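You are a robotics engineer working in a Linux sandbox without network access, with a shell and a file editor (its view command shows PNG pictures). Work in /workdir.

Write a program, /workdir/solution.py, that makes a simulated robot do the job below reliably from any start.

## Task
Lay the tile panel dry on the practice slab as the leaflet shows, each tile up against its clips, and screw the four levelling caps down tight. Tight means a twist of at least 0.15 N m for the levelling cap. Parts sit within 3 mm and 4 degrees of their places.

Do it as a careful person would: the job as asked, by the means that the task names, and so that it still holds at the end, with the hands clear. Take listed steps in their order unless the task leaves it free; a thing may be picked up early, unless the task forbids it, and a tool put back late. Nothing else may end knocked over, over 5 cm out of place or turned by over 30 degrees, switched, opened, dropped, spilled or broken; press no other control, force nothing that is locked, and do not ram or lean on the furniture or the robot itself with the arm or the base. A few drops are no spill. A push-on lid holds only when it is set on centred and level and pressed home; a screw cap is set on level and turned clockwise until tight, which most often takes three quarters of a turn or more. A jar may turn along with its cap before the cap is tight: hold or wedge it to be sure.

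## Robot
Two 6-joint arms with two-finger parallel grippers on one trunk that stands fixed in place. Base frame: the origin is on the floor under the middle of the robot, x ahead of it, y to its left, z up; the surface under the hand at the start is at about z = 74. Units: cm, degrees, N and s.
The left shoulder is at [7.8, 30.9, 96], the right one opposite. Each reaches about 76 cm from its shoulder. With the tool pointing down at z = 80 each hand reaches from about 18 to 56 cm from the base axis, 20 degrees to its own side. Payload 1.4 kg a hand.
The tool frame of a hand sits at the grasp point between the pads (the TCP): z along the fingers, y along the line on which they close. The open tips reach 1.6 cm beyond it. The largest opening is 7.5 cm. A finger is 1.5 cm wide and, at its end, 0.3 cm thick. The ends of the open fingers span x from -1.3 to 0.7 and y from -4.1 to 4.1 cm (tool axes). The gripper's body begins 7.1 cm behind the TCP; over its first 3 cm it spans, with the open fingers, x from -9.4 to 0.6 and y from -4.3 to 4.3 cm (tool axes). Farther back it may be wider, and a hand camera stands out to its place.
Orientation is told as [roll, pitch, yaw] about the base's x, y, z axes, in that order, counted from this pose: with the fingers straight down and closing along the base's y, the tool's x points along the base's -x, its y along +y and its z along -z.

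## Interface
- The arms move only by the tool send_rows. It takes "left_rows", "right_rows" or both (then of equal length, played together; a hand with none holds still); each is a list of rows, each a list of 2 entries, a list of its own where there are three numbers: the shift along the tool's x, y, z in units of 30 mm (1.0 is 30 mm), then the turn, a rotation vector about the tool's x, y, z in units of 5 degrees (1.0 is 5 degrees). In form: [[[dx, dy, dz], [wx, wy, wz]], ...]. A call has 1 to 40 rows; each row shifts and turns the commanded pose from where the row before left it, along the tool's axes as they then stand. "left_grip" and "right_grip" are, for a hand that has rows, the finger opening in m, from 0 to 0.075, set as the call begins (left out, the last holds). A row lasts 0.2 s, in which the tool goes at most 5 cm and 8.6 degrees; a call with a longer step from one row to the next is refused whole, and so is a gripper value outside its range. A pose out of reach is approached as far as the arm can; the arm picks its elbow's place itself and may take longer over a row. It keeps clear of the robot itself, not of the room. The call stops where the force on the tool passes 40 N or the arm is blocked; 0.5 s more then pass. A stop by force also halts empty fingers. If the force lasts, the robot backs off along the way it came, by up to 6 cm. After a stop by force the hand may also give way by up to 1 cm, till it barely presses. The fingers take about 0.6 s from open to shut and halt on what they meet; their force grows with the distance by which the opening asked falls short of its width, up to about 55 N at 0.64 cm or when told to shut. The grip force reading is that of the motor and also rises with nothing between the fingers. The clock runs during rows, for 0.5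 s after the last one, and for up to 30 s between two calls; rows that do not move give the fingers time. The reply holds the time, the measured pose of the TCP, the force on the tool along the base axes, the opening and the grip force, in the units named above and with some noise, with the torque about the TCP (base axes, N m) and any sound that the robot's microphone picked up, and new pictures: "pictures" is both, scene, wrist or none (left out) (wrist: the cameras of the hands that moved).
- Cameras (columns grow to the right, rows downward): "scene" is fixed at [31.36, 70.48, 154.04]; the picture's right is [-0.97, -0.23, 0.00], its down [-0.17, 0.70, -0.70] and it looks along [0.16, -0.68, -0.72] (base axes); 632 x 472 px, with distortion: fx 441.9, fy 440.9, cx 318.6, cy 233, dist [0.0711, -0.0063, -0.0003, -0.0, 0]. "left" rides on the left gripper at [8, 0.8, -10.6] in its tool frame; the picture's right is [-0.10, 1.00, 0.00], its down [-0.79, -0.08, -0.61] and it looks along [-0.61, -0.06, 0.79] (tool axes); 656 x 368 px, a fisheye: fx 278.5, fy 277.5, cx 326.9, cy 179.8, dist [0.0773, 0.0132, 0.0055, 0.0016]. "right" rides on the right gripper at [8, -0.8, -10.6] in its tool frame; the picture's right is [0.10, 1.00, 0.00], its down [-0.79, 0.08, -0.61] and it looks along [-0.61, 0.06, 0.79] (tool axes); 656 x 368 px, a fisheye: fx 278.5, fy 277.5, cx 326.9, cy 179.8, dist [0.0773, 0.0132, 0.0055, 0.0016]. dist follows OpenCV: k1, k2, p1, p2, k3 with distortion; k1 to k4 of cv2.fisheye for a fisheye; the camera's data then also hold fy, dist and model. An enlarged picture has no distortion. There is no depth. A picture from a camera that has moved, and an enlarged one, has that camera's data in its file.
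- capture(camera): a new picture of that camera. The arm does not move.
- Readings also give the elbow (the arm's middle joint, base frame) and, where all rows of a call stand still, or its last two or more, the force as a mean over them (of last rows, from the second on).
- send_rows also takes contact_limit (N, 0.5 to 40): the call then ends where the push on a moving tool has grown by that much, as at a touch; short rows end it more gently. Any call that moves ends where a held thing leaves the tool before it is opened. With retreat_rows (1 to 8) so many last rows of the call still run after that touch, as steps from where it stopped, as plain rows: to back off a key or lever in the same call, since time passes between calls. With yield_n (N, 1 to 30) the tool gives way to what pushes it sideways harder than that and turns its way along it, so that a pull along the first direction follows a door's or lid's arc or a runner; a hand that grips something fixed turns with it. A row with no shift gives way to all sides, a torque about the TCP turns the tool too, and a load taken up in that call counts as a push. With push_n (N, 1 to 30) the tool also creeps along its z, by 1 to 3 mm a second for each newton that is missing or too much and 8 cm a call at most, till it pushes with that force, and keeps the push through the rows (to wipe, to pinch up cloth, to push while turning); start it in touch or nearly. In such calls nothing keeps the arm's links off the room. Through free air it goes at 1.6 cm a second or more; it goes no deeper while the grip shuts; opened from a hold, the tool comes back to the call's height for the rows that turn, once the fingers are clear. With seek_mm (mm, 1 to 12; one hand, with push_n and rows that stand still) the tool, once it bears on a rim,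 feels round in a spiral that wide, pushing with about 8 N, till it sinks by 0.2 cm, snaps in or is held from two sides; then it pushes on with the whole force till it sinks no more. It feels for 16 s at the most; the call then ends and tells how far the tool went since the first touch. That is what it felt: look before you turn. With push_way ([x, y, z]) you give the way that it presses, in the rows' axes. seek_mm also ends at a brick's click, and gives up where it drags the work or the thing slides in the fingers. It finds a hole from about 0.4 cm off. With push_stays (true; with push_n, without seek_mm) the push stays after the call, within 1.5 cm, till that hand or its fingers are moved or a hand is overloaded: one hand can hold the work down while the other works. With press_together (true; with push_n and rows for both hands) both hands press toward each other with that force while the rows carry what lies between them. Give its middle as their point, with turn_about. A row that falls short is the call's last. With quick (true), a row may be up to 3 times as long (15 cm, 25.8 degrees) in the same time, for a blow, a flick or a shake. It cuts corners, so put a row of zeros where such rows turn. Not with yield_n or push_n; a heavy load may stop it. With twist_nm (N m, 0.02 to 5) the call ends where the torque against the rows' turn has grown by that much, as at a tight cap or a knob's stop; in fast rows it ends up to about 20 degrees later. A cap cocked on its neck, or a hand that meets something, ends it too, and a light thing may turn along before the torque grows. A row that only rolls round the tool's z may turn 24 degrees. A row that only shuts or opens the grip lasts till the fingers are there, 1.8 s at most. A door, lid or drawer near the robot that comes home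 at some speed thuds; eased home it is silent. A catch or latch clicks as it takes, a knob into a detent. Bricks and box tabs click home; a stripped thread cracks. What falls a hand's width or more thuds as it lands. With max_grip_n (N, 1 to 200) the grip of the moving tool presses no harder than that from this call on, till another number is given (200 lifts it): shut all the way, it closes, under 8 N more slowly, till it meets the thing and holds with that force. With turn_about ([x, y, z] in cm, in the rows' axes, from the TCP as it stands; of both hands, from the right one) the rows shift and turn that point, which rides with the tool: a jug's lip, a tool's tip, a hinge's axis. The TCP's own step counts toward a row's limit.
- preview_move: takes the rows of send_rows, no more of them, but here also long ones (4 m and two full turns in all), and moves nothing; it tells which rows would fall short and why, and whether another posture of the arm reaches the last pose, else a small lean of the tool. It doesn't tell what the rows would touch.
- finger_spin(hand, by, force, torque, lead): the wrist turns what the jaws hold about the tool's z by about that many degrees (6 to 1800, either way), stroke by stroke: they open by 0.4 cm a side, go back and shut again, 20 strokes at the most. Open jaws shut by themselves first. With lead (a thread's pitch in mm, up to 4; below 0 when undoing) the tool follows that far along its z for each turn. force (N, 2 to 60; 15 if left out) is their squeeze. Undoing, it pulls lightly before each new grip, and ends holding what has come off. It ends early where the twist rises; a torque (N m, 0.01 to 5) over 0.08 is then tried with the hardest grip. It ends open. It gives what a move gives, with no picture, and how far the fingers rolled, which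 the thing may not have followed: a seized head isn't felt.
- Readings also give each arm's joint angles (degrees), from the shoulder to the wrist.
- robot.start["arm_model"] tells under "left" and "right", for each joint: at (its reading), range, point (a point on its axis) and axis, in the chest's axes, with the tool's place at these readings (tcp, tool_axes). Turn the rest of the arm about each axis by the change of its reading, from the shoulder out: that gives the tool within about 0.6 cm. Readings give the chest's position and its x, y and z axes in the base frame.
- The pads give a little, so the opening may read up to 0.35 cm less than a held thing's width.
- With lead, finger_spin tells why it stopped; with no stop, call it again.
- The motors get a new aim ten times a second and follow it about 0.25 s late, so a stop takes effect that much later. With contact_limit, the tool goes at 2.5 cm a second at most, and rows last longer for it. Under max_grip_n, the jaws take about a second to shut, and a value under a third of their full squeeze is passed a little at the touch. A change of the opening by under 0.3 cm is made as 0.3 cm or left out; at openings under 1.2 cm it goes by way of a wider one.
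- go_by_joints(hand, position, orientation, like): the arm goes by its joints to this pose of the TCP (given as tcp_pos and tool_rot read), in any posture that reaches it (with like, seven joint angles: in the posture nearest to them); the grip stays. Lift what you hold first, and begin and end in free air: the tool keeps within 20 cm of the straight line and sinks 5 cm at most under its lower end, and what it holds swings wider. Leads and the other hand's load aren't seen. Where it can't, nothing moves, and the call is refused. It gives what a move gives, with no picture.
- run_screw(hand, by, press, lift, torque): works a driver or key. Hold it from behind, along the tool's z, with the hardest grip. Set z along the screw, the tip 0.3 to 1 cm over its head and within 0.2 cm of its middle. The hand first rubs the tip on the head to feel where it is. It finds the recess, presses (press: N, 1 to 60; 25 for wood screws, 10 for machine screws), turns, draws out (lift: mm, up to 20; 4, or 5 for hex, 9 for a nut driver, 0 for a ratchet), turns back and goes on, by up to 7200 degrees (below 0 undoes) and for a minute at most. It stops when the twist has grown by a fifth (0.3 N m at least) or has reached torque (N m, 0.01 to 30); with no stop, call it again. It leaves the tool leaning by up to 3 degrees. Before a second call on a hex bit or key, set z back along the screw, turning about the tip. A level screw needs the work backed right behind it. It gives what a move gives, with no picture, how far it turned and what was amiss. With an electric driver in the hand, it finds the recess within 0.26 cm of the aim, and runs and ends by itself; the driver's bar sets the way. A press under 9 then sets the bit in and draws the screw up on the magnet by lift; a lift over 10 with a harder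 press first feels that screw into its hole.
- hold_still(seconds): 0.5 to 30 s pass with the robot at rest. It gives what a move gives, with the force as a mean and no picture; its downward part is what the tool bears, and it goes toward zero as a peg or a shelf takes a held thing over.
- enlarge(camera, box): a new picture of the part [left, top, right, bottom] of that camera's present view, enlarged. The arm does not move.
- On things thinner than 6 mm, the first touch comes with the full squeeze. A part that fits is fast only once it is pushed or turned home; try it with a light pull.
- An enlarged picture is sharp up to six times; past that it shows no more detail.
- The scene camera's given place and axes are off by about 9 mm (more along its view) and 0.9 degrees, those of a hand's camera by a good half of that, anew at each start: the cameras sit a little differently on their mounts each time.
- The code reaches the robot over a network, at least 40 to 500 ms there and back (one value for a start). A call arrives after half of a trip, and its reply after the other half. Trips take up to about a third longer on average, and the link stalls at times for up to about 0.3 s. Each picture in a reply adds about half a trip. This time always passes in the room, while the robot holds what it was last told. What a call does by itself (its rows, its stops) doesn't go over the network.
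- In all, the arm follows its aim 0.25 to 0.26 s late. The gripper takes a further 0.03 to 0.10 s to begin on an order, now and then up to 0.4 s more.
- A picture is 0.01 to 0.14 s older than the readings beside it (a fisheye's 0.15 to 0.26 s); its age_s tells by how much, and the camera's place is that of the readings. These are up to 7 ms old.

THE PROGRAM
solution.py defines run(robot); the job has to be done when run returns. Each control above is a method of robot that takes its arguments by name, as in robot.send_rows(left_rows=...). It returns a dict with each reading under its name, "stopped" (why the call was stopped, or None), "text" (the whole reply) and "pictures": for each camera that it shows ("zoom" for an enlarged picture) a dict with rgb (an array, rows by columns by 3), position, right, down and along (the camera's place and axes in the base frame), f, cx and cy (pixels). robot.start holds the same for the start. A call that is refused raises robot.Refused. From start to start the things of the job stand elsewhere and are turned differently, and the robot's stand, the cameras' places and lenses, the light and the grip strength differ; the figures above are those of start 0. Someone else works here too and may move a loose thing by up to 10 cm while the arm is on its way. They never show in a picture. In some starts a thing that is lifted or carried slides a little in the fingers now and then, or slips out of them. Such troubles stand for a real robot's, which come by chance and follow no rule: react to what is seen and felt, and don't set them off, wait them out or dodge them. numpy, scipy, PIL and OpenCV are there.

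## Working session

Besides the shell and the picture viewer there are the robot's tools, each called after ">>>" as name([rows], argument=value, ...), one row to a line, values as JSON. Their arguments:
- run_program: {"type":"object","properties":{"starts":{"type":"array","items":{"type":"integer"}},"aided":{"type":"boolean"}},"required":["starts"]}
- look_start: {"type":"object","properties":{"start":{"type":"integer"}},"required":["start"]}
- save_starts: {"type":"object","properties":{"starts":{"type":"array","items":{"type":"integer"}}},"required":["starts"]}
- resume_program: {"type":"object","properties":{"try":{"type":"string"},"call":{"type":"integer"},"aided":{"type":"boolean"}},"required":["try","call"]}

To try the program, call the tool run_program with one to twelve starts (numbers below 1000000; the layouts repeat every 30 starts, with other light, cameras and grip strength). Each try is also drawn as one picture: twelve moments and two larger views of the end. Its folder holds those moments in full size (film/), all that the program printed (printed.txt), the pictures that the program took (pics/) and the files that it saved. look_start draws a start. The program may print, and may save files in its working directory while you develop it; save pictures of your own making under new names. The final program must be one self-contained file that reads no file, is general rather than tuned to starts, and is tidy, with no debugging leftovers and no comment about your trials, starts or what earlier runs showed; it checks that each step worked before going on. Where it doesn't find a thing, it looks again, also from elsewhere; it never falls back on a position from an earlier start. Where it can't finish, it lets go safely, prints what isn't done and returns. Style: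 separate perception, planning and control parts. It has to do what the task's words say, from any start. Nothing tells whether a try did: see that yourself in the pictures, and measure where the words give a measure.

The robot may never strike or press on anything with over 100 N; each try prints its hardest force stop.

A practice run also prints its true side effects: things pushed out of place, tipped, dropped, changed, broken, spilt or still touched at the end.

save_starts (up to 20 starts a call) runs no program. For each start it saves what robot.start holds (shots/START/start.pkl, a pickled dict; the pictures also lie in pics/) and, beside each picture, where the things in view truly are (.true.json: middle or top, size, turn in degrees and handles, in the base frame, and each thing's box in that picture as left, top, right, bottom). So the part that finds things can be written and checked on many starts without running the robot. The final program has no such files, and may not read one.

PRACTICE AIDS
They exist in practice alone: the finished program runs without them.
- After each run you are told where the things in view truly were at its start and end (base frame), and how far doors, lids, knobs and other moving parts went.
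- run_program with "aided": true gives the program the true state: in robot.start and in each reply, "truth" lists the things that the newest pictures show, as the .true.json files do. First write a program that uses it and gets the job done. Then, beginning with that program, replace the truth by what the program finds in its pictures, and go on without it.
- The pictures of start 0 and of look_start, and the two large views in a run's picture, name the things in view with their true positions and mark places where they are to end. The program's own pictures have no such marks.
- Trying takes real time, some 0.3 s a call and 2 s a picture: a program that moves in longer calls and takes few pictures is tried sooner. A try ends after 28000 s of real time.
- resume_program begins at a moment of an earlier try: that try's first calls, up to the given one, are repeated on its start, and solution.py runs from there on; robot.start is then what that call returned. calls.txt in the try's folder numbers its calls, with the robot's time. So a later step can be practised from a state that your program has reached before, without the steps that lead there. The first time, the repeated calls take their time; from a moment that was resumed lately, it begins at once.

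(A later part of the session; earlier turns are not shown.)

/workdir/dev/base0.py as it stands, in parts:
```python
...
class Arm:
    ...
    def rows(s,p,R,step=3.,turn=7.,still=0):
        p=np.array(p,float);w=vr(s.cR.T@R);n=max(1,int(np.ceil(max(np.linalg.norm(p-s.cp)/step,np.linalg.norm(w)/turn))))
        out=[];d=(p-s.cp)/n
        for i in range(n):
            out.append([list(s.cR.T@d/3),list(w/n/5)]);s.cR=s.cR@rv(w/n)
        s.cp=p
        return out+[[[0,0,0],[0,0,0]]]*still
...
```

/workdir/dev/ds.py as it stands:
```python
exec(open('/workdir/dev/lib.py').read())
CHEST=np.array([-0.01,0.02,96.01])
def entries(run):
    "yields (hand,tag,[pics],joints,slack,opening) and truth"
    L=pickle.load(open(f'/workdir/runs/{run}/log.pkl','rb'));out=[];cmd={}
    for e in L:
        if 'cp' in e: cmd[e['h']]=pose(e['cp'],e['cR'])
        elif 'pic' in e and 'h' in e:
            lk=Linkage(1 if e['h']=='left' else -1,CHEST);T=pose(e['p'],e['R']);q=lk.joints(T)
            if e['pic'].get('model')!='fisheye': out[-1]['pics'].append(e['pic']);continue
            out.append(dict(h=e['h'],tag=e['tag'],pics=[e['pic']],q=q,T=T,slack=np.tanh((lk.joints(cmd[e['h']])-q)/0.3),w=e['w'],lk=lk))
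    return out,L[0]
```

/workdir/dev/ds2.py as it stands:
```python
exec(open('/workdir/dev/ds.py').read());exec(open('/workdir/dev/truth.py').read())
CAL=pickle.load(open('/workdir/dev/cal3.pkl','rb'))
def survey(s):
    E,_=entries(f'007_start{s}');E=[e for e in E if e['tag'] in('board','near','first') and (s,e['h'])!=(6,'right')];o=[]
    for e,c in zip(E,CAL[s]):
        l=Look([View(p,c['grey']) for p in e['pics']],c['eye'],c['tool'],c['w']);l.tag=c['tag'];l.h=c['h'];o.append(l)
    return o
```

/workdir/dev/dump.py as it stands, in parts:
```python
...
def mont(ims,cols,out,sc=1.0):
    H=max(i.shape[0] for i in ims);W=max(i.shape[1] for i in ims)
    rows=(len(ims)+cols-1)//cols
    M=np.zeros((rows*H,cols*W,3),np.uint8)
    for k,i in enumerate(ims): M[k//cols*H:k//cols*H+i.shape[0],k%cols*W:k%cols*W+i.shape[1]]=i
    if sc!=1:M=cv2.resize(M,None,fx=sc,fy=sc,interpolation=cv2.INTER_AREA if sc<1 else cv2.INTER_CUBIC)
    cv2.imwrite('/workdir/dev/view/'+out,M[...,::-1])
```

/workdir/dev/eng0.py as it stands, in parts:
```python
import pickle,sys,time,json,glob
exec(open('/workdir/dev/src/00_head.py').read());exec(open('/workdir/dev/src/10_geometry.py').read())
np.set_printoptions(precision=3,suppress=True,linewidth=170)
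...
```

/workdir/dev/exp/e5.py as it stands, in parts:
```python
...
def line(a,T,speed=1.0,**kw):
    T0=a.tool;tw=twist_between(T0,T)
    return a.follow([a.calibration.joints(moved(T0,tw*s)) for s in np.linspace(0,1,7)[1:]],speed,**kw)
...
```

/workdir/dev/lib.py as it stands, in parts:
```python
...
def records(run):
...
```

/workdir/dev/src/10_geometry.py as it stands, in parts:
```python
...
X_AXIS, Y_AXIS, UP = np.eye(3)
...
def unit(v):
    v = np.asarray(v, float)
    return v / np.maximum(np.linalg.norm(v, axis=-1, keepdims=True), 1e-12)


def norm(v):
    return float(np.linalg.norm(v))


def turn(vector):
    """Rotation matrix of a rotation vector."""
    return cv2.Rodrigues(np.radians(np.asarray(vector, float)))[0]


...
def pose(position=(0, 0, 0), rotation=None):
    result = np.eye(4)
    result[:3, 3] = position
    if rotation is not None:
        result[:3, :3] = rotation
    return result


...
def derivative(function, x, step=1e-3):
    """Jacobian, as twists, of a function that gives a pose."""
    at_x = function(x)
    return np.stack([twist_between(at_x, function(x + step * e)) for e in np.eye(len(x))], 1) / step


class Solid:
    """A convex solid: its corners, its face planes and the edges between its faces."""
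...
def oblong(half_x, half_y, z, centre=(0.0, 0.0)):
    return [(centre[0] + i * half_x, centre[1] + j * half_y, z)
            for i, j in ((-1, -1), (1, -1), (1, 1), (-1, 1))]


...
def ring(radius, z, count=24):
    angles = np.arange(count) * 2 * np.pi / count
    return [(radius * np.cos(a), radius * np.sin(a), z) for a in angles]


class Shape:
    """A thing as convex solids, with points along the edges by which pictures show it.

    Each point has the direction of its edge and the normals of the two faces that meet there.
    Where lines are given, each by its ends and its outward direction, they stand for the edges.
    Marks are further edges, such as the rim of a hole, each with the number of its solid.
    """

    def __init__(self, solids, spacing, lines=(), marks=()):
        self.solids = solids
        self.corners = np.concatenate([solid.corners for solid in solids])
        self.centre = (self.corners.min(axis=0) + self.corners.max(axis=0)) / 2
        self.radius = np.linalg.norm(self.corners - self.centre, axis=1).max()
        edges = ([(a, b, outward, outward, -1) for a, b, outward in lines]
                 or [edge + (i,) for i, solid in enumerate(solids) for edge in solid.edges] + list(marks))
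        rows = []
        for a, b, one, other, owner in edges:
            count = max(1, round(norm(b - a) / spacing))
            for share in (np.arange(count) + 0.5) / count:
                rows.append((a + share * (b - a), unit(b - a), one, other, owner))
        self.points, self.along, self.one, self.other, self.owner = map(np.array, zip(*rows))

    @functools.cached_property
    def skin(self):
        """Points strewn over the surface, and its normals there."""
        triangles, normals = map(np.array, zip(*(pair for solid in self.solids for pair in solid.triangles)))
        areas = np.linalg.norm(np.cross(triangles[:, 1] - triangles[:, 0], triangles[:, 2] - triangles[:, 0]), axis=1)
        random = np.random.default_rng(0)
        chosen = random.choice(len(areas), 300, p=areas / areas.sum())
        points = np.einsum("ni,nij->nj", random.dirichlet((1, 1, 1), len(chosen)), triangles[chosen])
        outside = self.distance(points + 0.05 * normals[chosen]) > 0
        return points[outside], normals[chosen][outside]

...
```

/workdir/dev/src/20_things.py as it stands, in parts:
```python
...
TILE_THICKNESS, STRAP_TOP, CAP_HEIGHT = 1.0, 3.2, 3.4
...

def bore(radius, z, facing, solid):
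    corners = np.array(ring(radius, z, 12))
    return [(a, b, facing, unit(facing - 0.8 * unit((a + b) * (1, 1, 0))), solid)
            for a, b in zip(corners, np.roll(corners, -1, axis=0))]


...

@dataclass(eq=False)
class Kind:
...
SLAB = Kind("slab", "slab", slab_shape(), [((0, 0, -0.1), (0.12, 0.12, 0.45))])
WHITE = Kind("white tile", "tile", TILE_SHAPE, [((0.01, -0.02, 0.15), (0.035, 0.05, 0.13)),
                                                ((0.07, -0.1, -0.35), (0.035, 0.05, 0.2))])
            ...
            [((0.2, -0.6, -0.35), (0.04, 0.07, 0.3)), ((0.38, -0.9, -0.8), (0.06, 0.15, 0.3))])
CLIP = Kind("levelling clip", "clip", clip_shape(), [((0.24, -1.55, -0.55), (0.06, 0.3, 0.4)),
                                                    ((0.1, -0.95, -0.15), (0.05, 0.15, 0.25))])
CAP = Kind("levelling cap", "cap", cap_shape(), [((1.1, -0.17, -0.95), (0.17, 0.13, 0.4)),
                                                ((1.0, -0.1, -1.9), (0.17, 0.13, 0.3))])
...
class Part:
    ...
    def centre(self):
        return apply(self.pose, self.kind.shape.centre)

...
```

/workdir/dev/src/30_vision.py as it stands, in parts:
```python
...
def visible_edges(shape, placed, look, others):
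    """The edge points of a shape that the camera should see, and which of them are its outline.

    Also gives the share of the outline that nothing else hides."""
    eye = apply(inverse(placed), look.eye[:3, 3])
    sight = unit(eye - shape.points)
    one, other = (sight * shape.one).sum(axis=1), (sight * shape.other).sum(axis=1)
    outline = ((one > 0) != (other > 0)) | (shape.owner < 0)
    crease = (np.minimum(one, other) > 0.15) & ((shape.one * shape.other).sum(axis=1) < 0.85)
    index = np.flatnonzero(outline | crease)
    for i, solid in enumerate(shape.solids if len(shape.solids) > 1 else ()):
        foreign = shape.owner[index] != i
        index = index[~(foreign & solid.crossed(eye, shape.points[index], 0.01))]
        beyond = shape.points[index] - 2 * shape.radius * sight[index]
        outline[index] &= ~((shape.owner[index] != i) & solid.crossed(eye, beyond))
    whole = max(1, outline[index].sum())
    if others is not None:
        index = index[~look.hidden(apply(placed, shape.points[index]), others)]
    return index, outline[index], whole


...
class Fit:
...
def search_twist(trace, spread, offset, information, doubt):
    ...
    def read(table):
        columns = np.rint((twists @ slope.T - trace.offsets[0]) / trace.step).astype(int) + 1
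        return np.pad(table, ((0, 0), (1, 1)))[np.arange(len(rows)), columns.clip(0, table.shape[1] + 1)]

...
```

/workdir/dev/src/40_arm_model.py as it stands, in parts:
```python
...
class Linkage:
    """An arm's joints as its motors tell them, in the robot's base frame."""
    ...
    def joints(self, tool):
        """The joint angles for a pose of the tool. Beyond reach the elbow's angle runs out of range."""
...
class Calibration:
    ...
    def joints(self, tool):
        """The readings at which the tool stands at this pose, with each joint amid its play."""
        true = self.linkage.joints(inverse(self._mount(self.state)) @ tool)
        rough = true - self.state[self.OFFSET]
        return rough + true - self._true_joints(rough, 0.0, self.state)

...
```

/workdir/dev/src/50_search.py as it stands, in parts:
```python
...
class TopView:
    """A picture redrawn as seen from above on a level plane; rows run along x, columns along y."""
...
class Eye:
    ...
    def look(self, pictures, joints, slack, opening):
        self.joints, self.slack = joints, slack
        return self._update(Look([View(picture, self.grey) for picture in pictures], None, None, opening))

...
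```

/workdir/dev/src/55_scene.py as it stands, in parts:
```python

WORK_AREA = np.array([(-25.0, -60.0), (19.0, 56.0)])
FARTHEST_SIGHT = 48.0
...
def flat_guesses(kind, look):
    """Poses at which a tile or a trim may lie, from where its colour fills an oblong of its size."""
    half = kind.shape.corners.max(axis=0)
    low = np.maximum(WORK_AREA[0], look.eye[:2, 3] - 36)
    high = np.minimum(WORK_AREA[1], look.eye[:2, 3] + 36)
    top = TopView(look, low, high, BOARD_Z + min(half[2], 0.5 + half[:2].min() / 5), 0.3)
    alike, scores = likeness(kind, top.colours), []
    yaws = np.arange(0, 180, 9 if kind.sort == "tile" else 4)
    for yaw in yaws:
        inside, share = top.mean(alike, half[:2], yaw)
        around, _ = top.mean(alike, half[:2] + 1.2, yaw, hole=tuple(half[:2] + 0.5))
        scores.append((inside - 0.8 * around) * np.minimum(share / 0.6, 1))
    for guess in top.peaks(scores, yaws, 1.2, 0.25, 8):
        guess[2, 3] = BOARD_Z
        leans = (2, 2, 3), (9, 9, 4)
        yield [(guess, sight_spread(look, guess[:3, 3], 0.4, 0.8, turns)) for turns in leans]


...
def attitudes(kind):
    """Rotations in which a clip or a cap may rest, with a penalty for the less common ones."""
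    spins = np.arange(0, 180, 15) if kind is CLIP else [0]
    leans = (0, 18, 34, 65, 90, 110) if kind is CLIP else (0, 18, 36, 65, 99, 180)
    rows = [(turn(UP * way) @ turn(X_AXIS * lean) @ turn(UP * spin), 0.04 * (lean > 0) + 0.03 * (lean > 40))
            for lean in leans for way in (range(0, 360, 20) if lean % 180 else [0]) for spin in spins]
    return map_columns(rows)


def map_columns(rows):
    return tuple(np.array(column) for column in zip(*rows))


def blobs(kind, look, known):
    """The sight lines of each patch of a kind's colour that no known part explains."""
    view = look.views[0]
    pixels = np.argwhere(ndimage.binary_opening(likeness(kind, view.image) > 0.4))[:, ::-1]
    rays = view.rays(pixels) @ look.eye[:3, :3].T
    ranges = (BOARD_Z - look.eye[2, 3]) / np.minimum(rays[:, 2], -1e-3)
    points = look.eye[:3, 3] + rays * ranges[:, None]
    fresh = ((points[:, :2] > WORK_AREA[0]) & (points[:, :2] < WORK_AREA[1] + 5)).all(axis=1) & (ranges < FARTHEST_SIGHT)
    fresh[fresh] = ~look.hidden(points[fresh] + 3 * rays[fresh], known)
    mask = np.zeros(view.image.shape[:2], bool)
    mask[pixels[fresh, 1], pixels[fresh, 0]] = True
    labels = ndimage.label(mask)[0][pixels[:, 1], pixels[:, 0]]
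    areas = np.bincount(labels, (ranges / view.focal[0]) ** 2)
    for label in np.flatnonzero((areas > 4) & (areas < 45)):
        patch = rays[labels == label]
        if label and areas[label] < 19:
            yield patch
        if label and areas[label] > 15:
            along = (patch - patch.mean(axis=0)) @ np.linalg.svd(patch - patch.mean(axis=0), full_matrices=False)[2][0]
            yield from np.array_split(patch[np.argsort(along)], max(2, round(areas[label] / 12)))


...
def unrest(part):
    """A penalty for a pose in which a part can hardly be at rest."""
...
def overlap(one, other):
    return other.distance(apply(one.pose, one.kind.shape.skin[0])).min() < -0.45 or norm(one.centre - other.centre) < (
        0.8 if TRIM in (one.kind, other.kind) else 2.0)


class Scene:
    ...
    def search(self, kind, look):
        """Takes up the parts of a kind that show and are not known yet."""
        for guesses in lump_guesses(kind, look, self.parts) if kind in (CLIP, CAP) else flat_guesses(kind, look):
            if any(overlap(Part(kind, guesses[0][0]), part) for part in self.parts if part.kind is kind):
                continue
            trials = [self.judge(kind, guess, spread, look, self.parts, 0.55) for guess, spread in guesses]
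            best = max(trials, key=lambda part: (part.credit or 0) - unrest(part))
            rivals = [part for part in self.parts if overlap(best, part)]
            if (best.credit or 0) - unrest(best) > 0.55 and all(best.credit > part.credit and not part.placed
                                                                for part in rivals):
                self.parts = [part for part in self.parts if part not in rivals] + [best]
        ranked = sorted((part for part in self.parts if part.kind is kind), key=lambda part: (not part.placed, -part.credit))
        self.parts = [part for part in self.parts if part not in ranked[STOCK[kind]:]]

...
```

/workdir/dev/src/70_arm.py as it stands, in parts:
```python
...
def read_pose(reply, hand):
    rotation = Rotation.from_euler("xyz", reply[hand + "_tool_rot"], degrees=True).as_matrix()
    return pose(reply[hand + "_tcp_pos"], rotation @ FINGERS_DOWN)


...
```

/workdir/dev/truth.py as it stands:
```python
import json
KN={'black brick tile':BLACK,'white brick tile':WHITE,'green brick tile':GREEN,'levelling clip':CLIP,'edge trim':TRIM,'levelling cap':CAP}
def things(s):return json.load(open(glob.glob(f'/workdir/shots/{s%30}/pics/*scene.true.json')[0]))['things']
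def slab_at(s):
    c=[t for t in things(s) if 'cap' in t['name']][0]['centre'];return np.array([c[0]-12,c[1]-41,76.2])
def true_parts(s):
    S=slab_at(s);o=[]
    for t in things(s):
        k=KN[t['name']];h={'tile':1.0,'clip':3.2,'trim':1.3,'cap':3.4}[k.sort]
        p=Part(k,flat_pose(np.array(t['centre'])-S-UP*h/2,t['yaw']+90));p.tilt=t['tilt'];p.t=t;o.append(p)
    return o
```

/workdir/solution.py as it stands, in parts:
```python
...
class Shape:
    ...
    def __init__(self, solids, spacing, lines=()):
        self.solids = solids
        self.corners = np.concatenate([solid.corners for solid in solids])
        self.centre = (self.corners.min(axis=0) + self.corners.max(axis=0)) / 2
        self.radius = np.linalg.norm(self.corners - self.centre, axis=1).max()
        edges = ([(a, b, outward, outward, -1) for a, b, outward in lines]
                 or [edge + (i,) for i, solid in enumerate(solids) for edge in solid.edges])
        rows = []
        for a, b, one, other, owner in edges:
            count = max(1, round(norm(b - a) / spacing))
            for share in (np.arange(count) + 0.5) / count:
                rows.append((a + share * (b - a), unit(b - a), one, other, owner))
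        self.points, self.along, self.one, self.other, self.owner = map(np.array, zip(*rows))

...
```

View /workdir/dev/view/a.png

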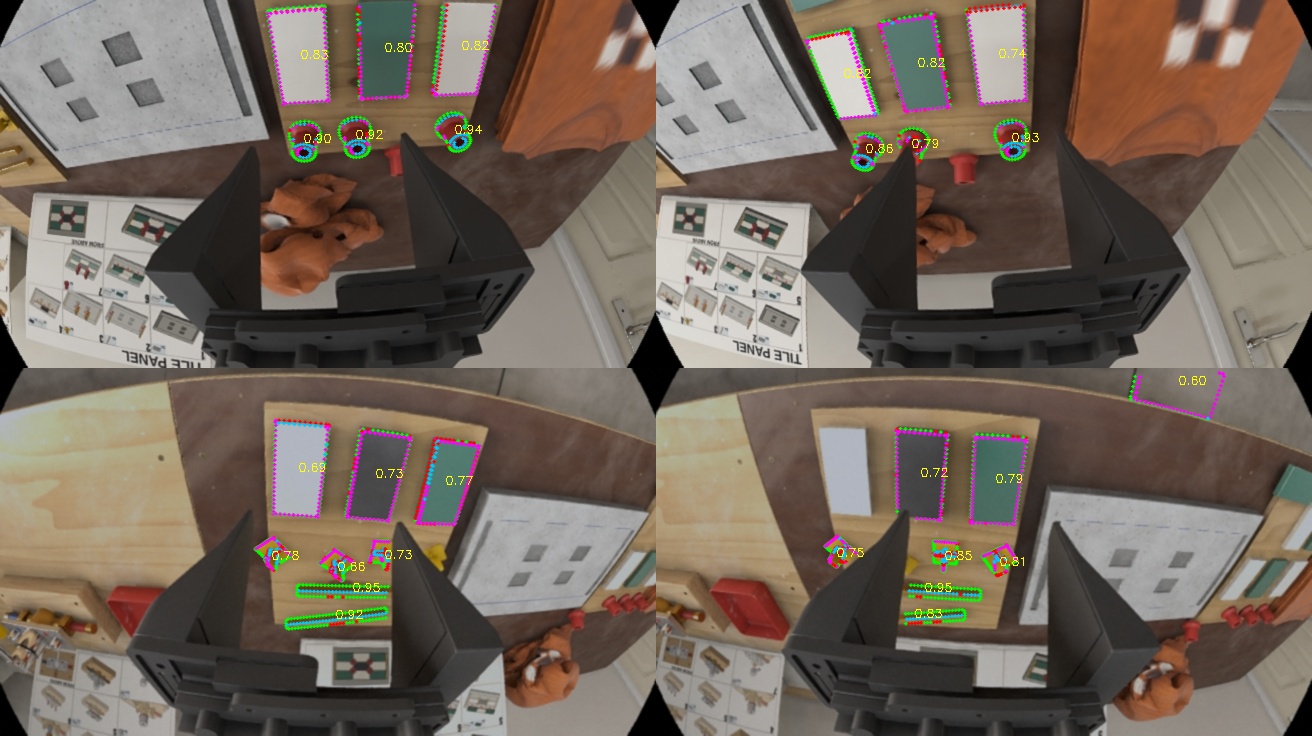

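```bash
cd /workdir/dev; python3 - <<'E'
s=open('src/10_geometry.py').read()
s=s.replace("""        for a, b, one, other, owner in edges:
            count = max(1, round(norm(b - a) / spacing))
            for share in (np.arange(count) + 0.5) / count:
                rows.append((a + share * (b - a), unit(b - a), one, other, owner))
        self.points, self.along, self.one, self.other, self.owner = map(np.array, zip(*rows))
""","""        for marked, (a, b, one, other, owner) in [(False, edge) for edge in edges] + [(True, mark) for mark in marks]:
            count = max(1, round(norm(b - a) / spacing))
            for share in (np.arange(count) + 0.5) / count:
                rows.append((a + share * (b - a), unit(b - a), one, other, owner, marked))
        self.points, self.along, self.one, self.other, self.owner, self.marked = columns(rows)
""").replace("for edge in solid.edges] + list(marks))","for edge in solid.edges])")
s=s.replace("def turn(vector):","def columns(rows):\n    return tuple(np.array(column) for column in zip(*rows))\n\n\ndef turn(vector):")
s=s.replace("triangles, normals = map(np.array, zip(*(pair for solid in self.solids for pair in solid.triangles)))","triangles, normals = columns(pair for solid in self.solids for pair in solid.triangles)")
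s=s.replace("Marks are further edges, such as the rim of a hole,","Marks are edges within the outline, such as the rim of a hole,")
open('src/10_geometry.py','w').write(s)
s=open('src/30_vision.py').read()
s=s.replace("outline = ((one > 0) != (other > 0)) | (shape.owner < 0)","outline = ((one > 0) != (other > 0)) & ~shape.marked | (shape.owner < 0)")
s=s.replace("((shape.one * shape.other).sum(axis=1) < 0.85)","(((shape.one * shape.other).sum(axis=1) < 0.6) | shape.marked)")
s=s.replace("columns = np.rint","cells = np.rint").replace("columns.clip(","cells.clip(")
open('src/30_vision.py','w').write(s)
s=open('src/20_things.py').read()
i=s.index("def bore");j=s.index("@dataclass")
s=s[:i]+'''def loop(corners, facing, outward, solid):
    """Marks round a face; the faces next to it look outward, or inward round a hole."""
    corners = np.array(corners)
    return [(a, b, facing, unit(unit(np.cross(b - a, UP)) * outward + facing * (outward < 0)), solid)
            for a, b in zip(corners, np.roll(corners, -1, axis=0))]


def cap_shape():
    flange = Solid(ring(1.88, 0.0) + ring(1.88, 0.49) + ring(1.31, 1.08))
    body = Solid(ring(1.32, 1.08) + ring(1.32, CAP_HEIGHT))
    marks = (loop(ring(0.77, CAP_HEIGHT, 12), UP, -1, 1) + loop(ring(0.8, 0.35, 12), -UP, -1, 0)
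             + loop(ring(1.88, 0.49), UP, 1, 0))
    return Shape([flange, body], 0.4, marks=marks)


def tile_shape():
    solid = Solid(oblong(2.37, 4.87, 0.0) + oblong(2.5, 5.0, 0.13) + oblong(2.5, 5.0, 0.92) + oblong(2.42, 4.92, 1.0))
    return Shape([solid], 0.5, marks=loop(oblong(2.47, 4.97, 0.97), UP, 1, 0))


'''+s[j:]
s=s.replace("((0.01, -0.02, 0.15), (0.035, 0.05, 0.13))","((0.0, 0.015, 0.13), (0.04, 0.07, 0.15))")
open('src/20_things.py','w').write(s)
s=open('src/55_scene.py').read()
s=s.replace("return map_columns(rows)","return columns(rows)")
i=s.index("def map_columns");j=s.index("def blobs");s=s[:i]+s[j:]
s=s.replace("(-25.0, -60.0), (19.0, 56.0)","(-22.5, -58.0), (23.0, 56.0)").replace("WORK_AREA[1] + 5","WORK_AREA[1] + 3")
s=s.replace("low = np.maximum(WORK_AREA[0], look.eye[:2, 3] - 36)","low = np.maximum(WORK_AREA[0] - 5, look.eye[:2, 3] - 36)")
s=s.replace("""            if (best.credit or 0) - unrest(best) > 0.55 and all(best.credit > part.credit and not part.placed
                                                                for part in rivals):""","""            inside = ((best.centre[:2] > WORK_AREA[0]) & (best.centre[:2] < WORK_AREA[1])).all()
            if (inside and (best.credit or 0) - unrest(best) > (0.4 if kind in (CLIP, CAP) else 0.6)
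                    and all(best.credit > part.credit and not part.placed for part in rivals)):""")
s=s.replace("            if any(overlap(Part(kind, guesses[0][0]), part) for part in self.parts if part.kind is kind):","            if any(overlap(Part(kind, guesses[0][0]), part) for part in self.parts if part.kind is kind):")
open('src/55_scene.py','w').write(s)
E
(python3 t16.py 0 1 2 3 4 5 > /tmp/a.txt 2>&1 & python3 t16.py 7 8 9 10 11 > /tmp/b.txt 2>&1; wait); cat /tmp/a.txt /tmp/b.txt | sed 's/levelling //g' | cut -c1-320
```

```text
0; 19; 27s; min credit 0.73; OFF edge trim [-0.18 -0.04  0.08] yaw 1 lean 8/0 cr 0.93
1; 19; 23s; min credit 0.75; OFF white tile [ 0.11 -0.36 -0.6 ] yaw 1 lean 5/0 cr 0.79; EXTRA cap [18.23 33.22 -1.03] lean 36 0.76
2; 19; 19s; min credit 0.69
3; 19; 19s; min credit 0.69
4; 19; 27s; min credit 0.71; EXTRA cap [15.71 19.48  0.16] lean 24 0.71
5; 19; 17s; min credit 0.76; OFF black tile [ 0.2  -0.13 -0.54] yaw 0 lean 3/0 cr 0.78
7; 19; 25s; min credit 0.77; OFF clip [ 0.53  0.06 -0.72] yaw 1 lean 1/0 cr 0.84
8; 19; 24s; min credit 0.71; OFF white tile [ 0.38 -0.49 -0.66] yaw 0 lean 3/0 cr 0.89; EXTRA cap [16.09 20.15  0.31] lean 24 0.71
9; 19; 20s; min credit 0.77; OFF black tile [ 0.43 -0.25 -0.82] yaw 0 lean 3/0 cr 0.82; OFF white tile [ 0.1  -0.42 -0.52] yaw 1 lean 7/0 cr 0.93; EXTRA cap [18.   22.91  0.37] lean 102 0.83
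10; 19; 22s; min credit 0.67; OFF black tile [ 0.07 -0.05 -0.57] yaw 1 lean 5/0 cr 0.82; OFF clip [ 0.51  0.03 -0.64] yaw 0 lean 1/0 cr 0.87; EXTRA cap [15.86 19.68  0.23] lean 24 0.78
11; 19; 27s; min credit 0.63; OFF clip [ 0.4   0.14 -0.4 ] yaw 1 lean 3/0 cr 0.81
```

```bash
cd /workdir/dev
cat > t20.py <<'E'
exec(open('lib.py').read())
lk=Linkage(-1,(0,0,96))
for s in(11,2):
    L=records(f'009_start{s}');aim=read_pose(L[0][2],'right');X=[];Y=[]
    for n,kw,r in L[1:]:
        if n=='send_rows' and 'right_rows' in kw:
            for sh,sp in kw['right_rows']:aim=aim@pose(np.array(sh)*3,turn(np.array(sp)*5))
            q=lk.joints(read_pose(r,'right'));J=derivative(lk.tool,q)
            X.append(lk.joints(aim)-q);Y.append(J[:3].T@np.array(r['right_contact_force'])/100*57.3+J[3:].T@np.array(r['right_moment']))
    X,Y=np.array(X),np.array(Y)
    for j in range(6):
        A=np.c_[X[:,j],np.ones(len(X))];c=np.linalg.lstsq(A,Y[:,j],rcond=None)[0];print(s,j,c.round(3),'res %.3f'%(Y[:,j]-A@c).std(),X[:,j].min().round(1),X[:,j].max().round(1))
E
python3 t20.py
cat > t21.py <<'E'
exec(open('ds2.py').read())
ims=[]
for s in(2,5):
    l=[l for l in survey(s) if l.tag=='first'][0];t=TopView(l,(-30,-50),(40,50),-2.2,.15);im=np.clip(t.colours*175*t.seen[...,None],0,255).astype(np.uint8)
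    for x in range(-30,40,10):cv2.line(im,(0,int((x+30)/.15)),(30,int((x+30)/.15)),(0,255,255));cv2.putText(im,str(x),(32,int((x+30)/.15)),0,.4,(0,255,255))
    cv2.line(im,(0,int(45/.15)),(700,int(45/.15)),(255,0,255))
    ims.append(im)
mont(ims,2,'a.png')
E
python3 t21.py
```

```text
11 0 [-0.69 -0.  ] res 0.231 -0.6 0.6
11 1 [-0.35 -0.56] res 0.896 -2.5 3.5
11 2 [-1.58  0.05] res 0.822 -1.7 1.3
11 3 [ 0.25 -0.2 ] res 1.009 -3.4 1.5
11 4 [-0.05 -0.06] res 0.134 -0.9 1.1
11 5 [-0.07  0.04] res 0.118 -1.5 1.3
2 0 [-0.67  0.04] res 0.270 -0.5 0.6
2 1 [-0.29  0.04] res 1.351 -2.1 3.6
2 2 [-1.75  0.2 ] res 0.904 -2.1 1.4
2 3 [0.55 0.71] res 1.198 -3.4 2.2
2 4 [-0.04 -0.01] res 0.119 -1.2 1.2
2 5 [-0.1  -0.03] res 0.094 -1.5 1.8
```

View /workdir/dev/view/a.png

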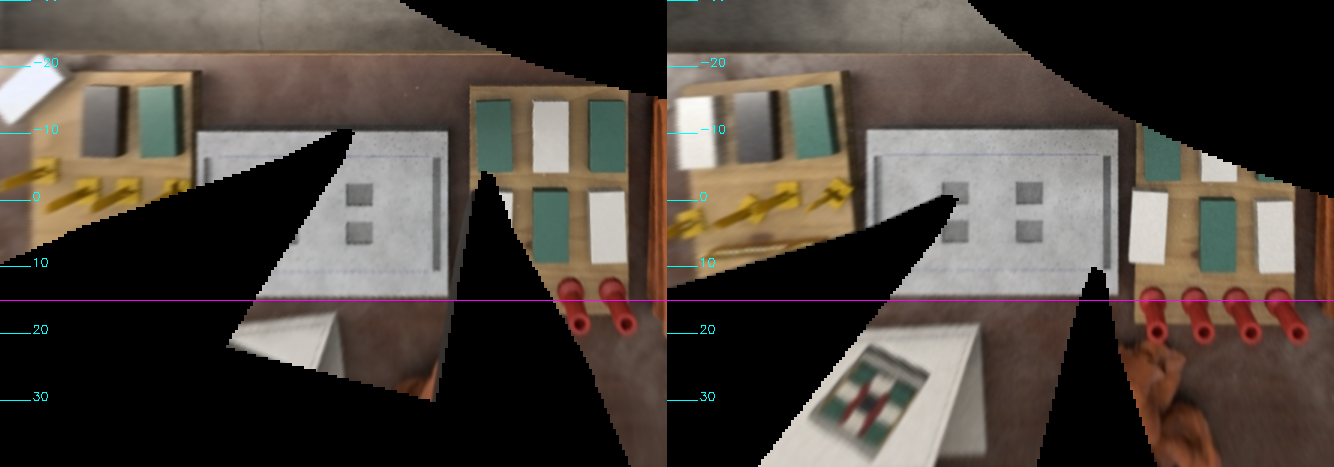

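```bash
cd /workdir/dev; ls -la . src exp; wc -l src/*
```

```text
.:
total 1340
drwxr-xr-x 5 agent agent   4096 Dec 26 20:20 .
drwxr-xr-x 8 agent agent   4096 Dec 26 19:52 ..
-rw-r--r-- 1 agent agent   2438 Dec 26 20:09 ba.py
-rw-r--r-- 1 agent agent   3819 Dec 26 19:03 base0.py
-rw-r--r-- 1 agent agent 150492 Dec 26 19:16 cal.pkl
-rw-r--r-- 1 agent agent 239112 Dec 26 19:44 cal2.pkl
-rw-r--r-- 1 agent agent  50732 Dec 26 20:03 cal3.pkl
-rw-r--r-- 1 agent agent    684 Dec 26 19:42 ds.py
-rw-r--r-- 1 agent agent    434 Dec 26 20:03 ds2.py
-rw-r--r-- 1 agent agent    666 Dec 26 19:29 dump.py
-rw-r--r-- 1 agent agent   4548 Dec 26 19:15 eng0.py
drwxr-xr-x 2 agent agent   4096 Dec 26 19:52 exp
-rw-r--r-- 1 agent agent   4365 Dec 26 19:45 fing.pkl
-rw-r--r-- 1 agent agent   1516 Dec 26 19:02 kin0.py
-rw-r--r-- 1 agent agent   2652 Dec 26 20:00 lib.py
-rw-r--r-- 1 agent agent 728937 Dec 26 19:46 lin.pkl
-rwxr-xr-x 1 agent agent    302 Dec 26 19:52 mk.sh
-rw-r--r-- 1 agent agent    455 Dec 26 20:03 mkcal.py
-rw-r--r-- 1 agent agent    630 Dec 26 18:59 montage.py
-rw-r--r-- 1 agent agent    795 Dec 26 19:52 rec.py
drwxr-xr-x 2 agent agent   4096 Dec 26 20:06 src
-rw-r--r-- 1 agent agent    578 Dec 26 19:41 t1.py
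-rw-r--r-- 1 agent agent    470 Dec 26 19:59 t10.py
-rw-r--r-- 1 agent agent    478 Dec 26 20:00 t11.py
-rw-r--r-- 1 agent agent   2261 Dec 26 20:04 t12.py
-rw-r--r-- 1 agent agent    186 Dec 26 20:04 t13.py
-rw-r--r-- 1 agent agent   1393 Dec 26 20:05 t14.py
-rw-r--r-- 1 agent agent   1081 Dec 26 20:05 t15.py
-rw-r--r-- 1 agent agent   1336 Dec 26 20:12 t16.py
-rw-r--r-- 1 agent agent   1170 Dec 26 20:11 t17.py
-rw-r--r-- 1 agent agent   1230 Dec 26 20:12 t18.py
-rw-r--r-- 1 agent agent    422 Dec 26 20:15 t19.py
-rw-r--r-- 1 agent agent    869 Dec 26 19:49 t2.py
-rw-r--r-- 1 agent agent    747 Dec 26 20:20 t20.py
-rw-r--r-- 1 agent agent    465 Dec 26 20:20 t21.py
-rw-r--r-- 1 agent agent    467 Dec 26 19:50 t3.py
-rw-r--r-- 1 agent agent   1473 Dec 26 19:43 t4.py
-rw-r--r-- 1 agent agent   1876 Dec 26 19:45 t5.py
-rw-r--r-- 1 agent agent   1227 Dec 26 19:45 t6.py
-rw-r--r-- 1 agent agent    987 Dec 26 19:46 t7.py
-rw-r--r-- 1 agent agent   3695 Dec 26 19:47 t8.py
-rw-r--r-- 1 agent agent   1044 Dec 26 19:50 t9.py
-rw-r--r-- 1 agent agent   2241 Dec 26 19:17 t_cal.py
-rw-r--r-- 1 agent agent   2110 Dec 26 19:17 t_cal2.py
-rw-r--r-- 1 agent agent    433 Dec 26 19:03 t_kin.py
-rw-r--r-- 1 agent agent   1609 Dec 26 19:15 t_slab.py
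-rw-r--r-- 1 agent agent   1172 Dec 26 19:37 tri.py
-rw-r--r-- 1 agent agent    644 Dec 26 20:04 truth.py
drwxr-xr-x 2 agent agent   4096 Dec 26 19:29 view

exp:
total 28
drwxr-xr-x 2 agent agent 4096 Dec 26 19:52 .
drwxr-xr-x 5 agent agent 4096 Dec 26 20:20 ..
-rw-r--r-- 1 agent agent 1172 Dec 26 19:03 e1.py
-rw-r--r-- 1 agent agent 1990 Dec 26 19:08 e2.py
-rw-r--r-- 1 agent agent 2116 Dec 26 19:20 e3.py
-rw-r--r-- 1 agent agent 1745 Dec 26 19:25 e4.py
-rw-r--r-- 1 agent agent 2372 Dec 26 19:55 e5.py

src:
total 84
drwxr-xr-x 2 agent agent  4096 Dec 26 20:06 .
drwxr-xr-x 5 agent agent  4096 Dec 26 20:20 ..
-rw-r--r-- 1 agent agent   321 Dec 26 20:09 00_head.py
-rw-r--r-- 1 agent agent  7212 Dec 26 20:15 10_geometry.py
-rw-r--r-- 1 agent agent  6176 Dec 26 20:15 20_things.py
-rw-r--r-- 1 agent agent 13641 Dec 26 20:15 30_vision.py
-rw-r--r-- 1 agent agent  7573 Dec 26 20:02 40_arm_model.py
-rw-r--r-- 1 agent agent  7203 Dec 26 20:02 50_search.py
-rw-r--r-- 1 agent agent  9848 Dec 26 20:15 55_scene.py
-rw-r--r-- 1 agent agent  9724 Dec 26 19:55 70_arm.py
   12 src/00_head.py
  190 src/10_geometry.py
  131 src/20_things.py
  264 src/30_vision.py
  141 src/40_arm_model.py
  136 src/50_search.py
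  182 src/55_scene.py
  188 src/70_arm.py
 1244 total
```

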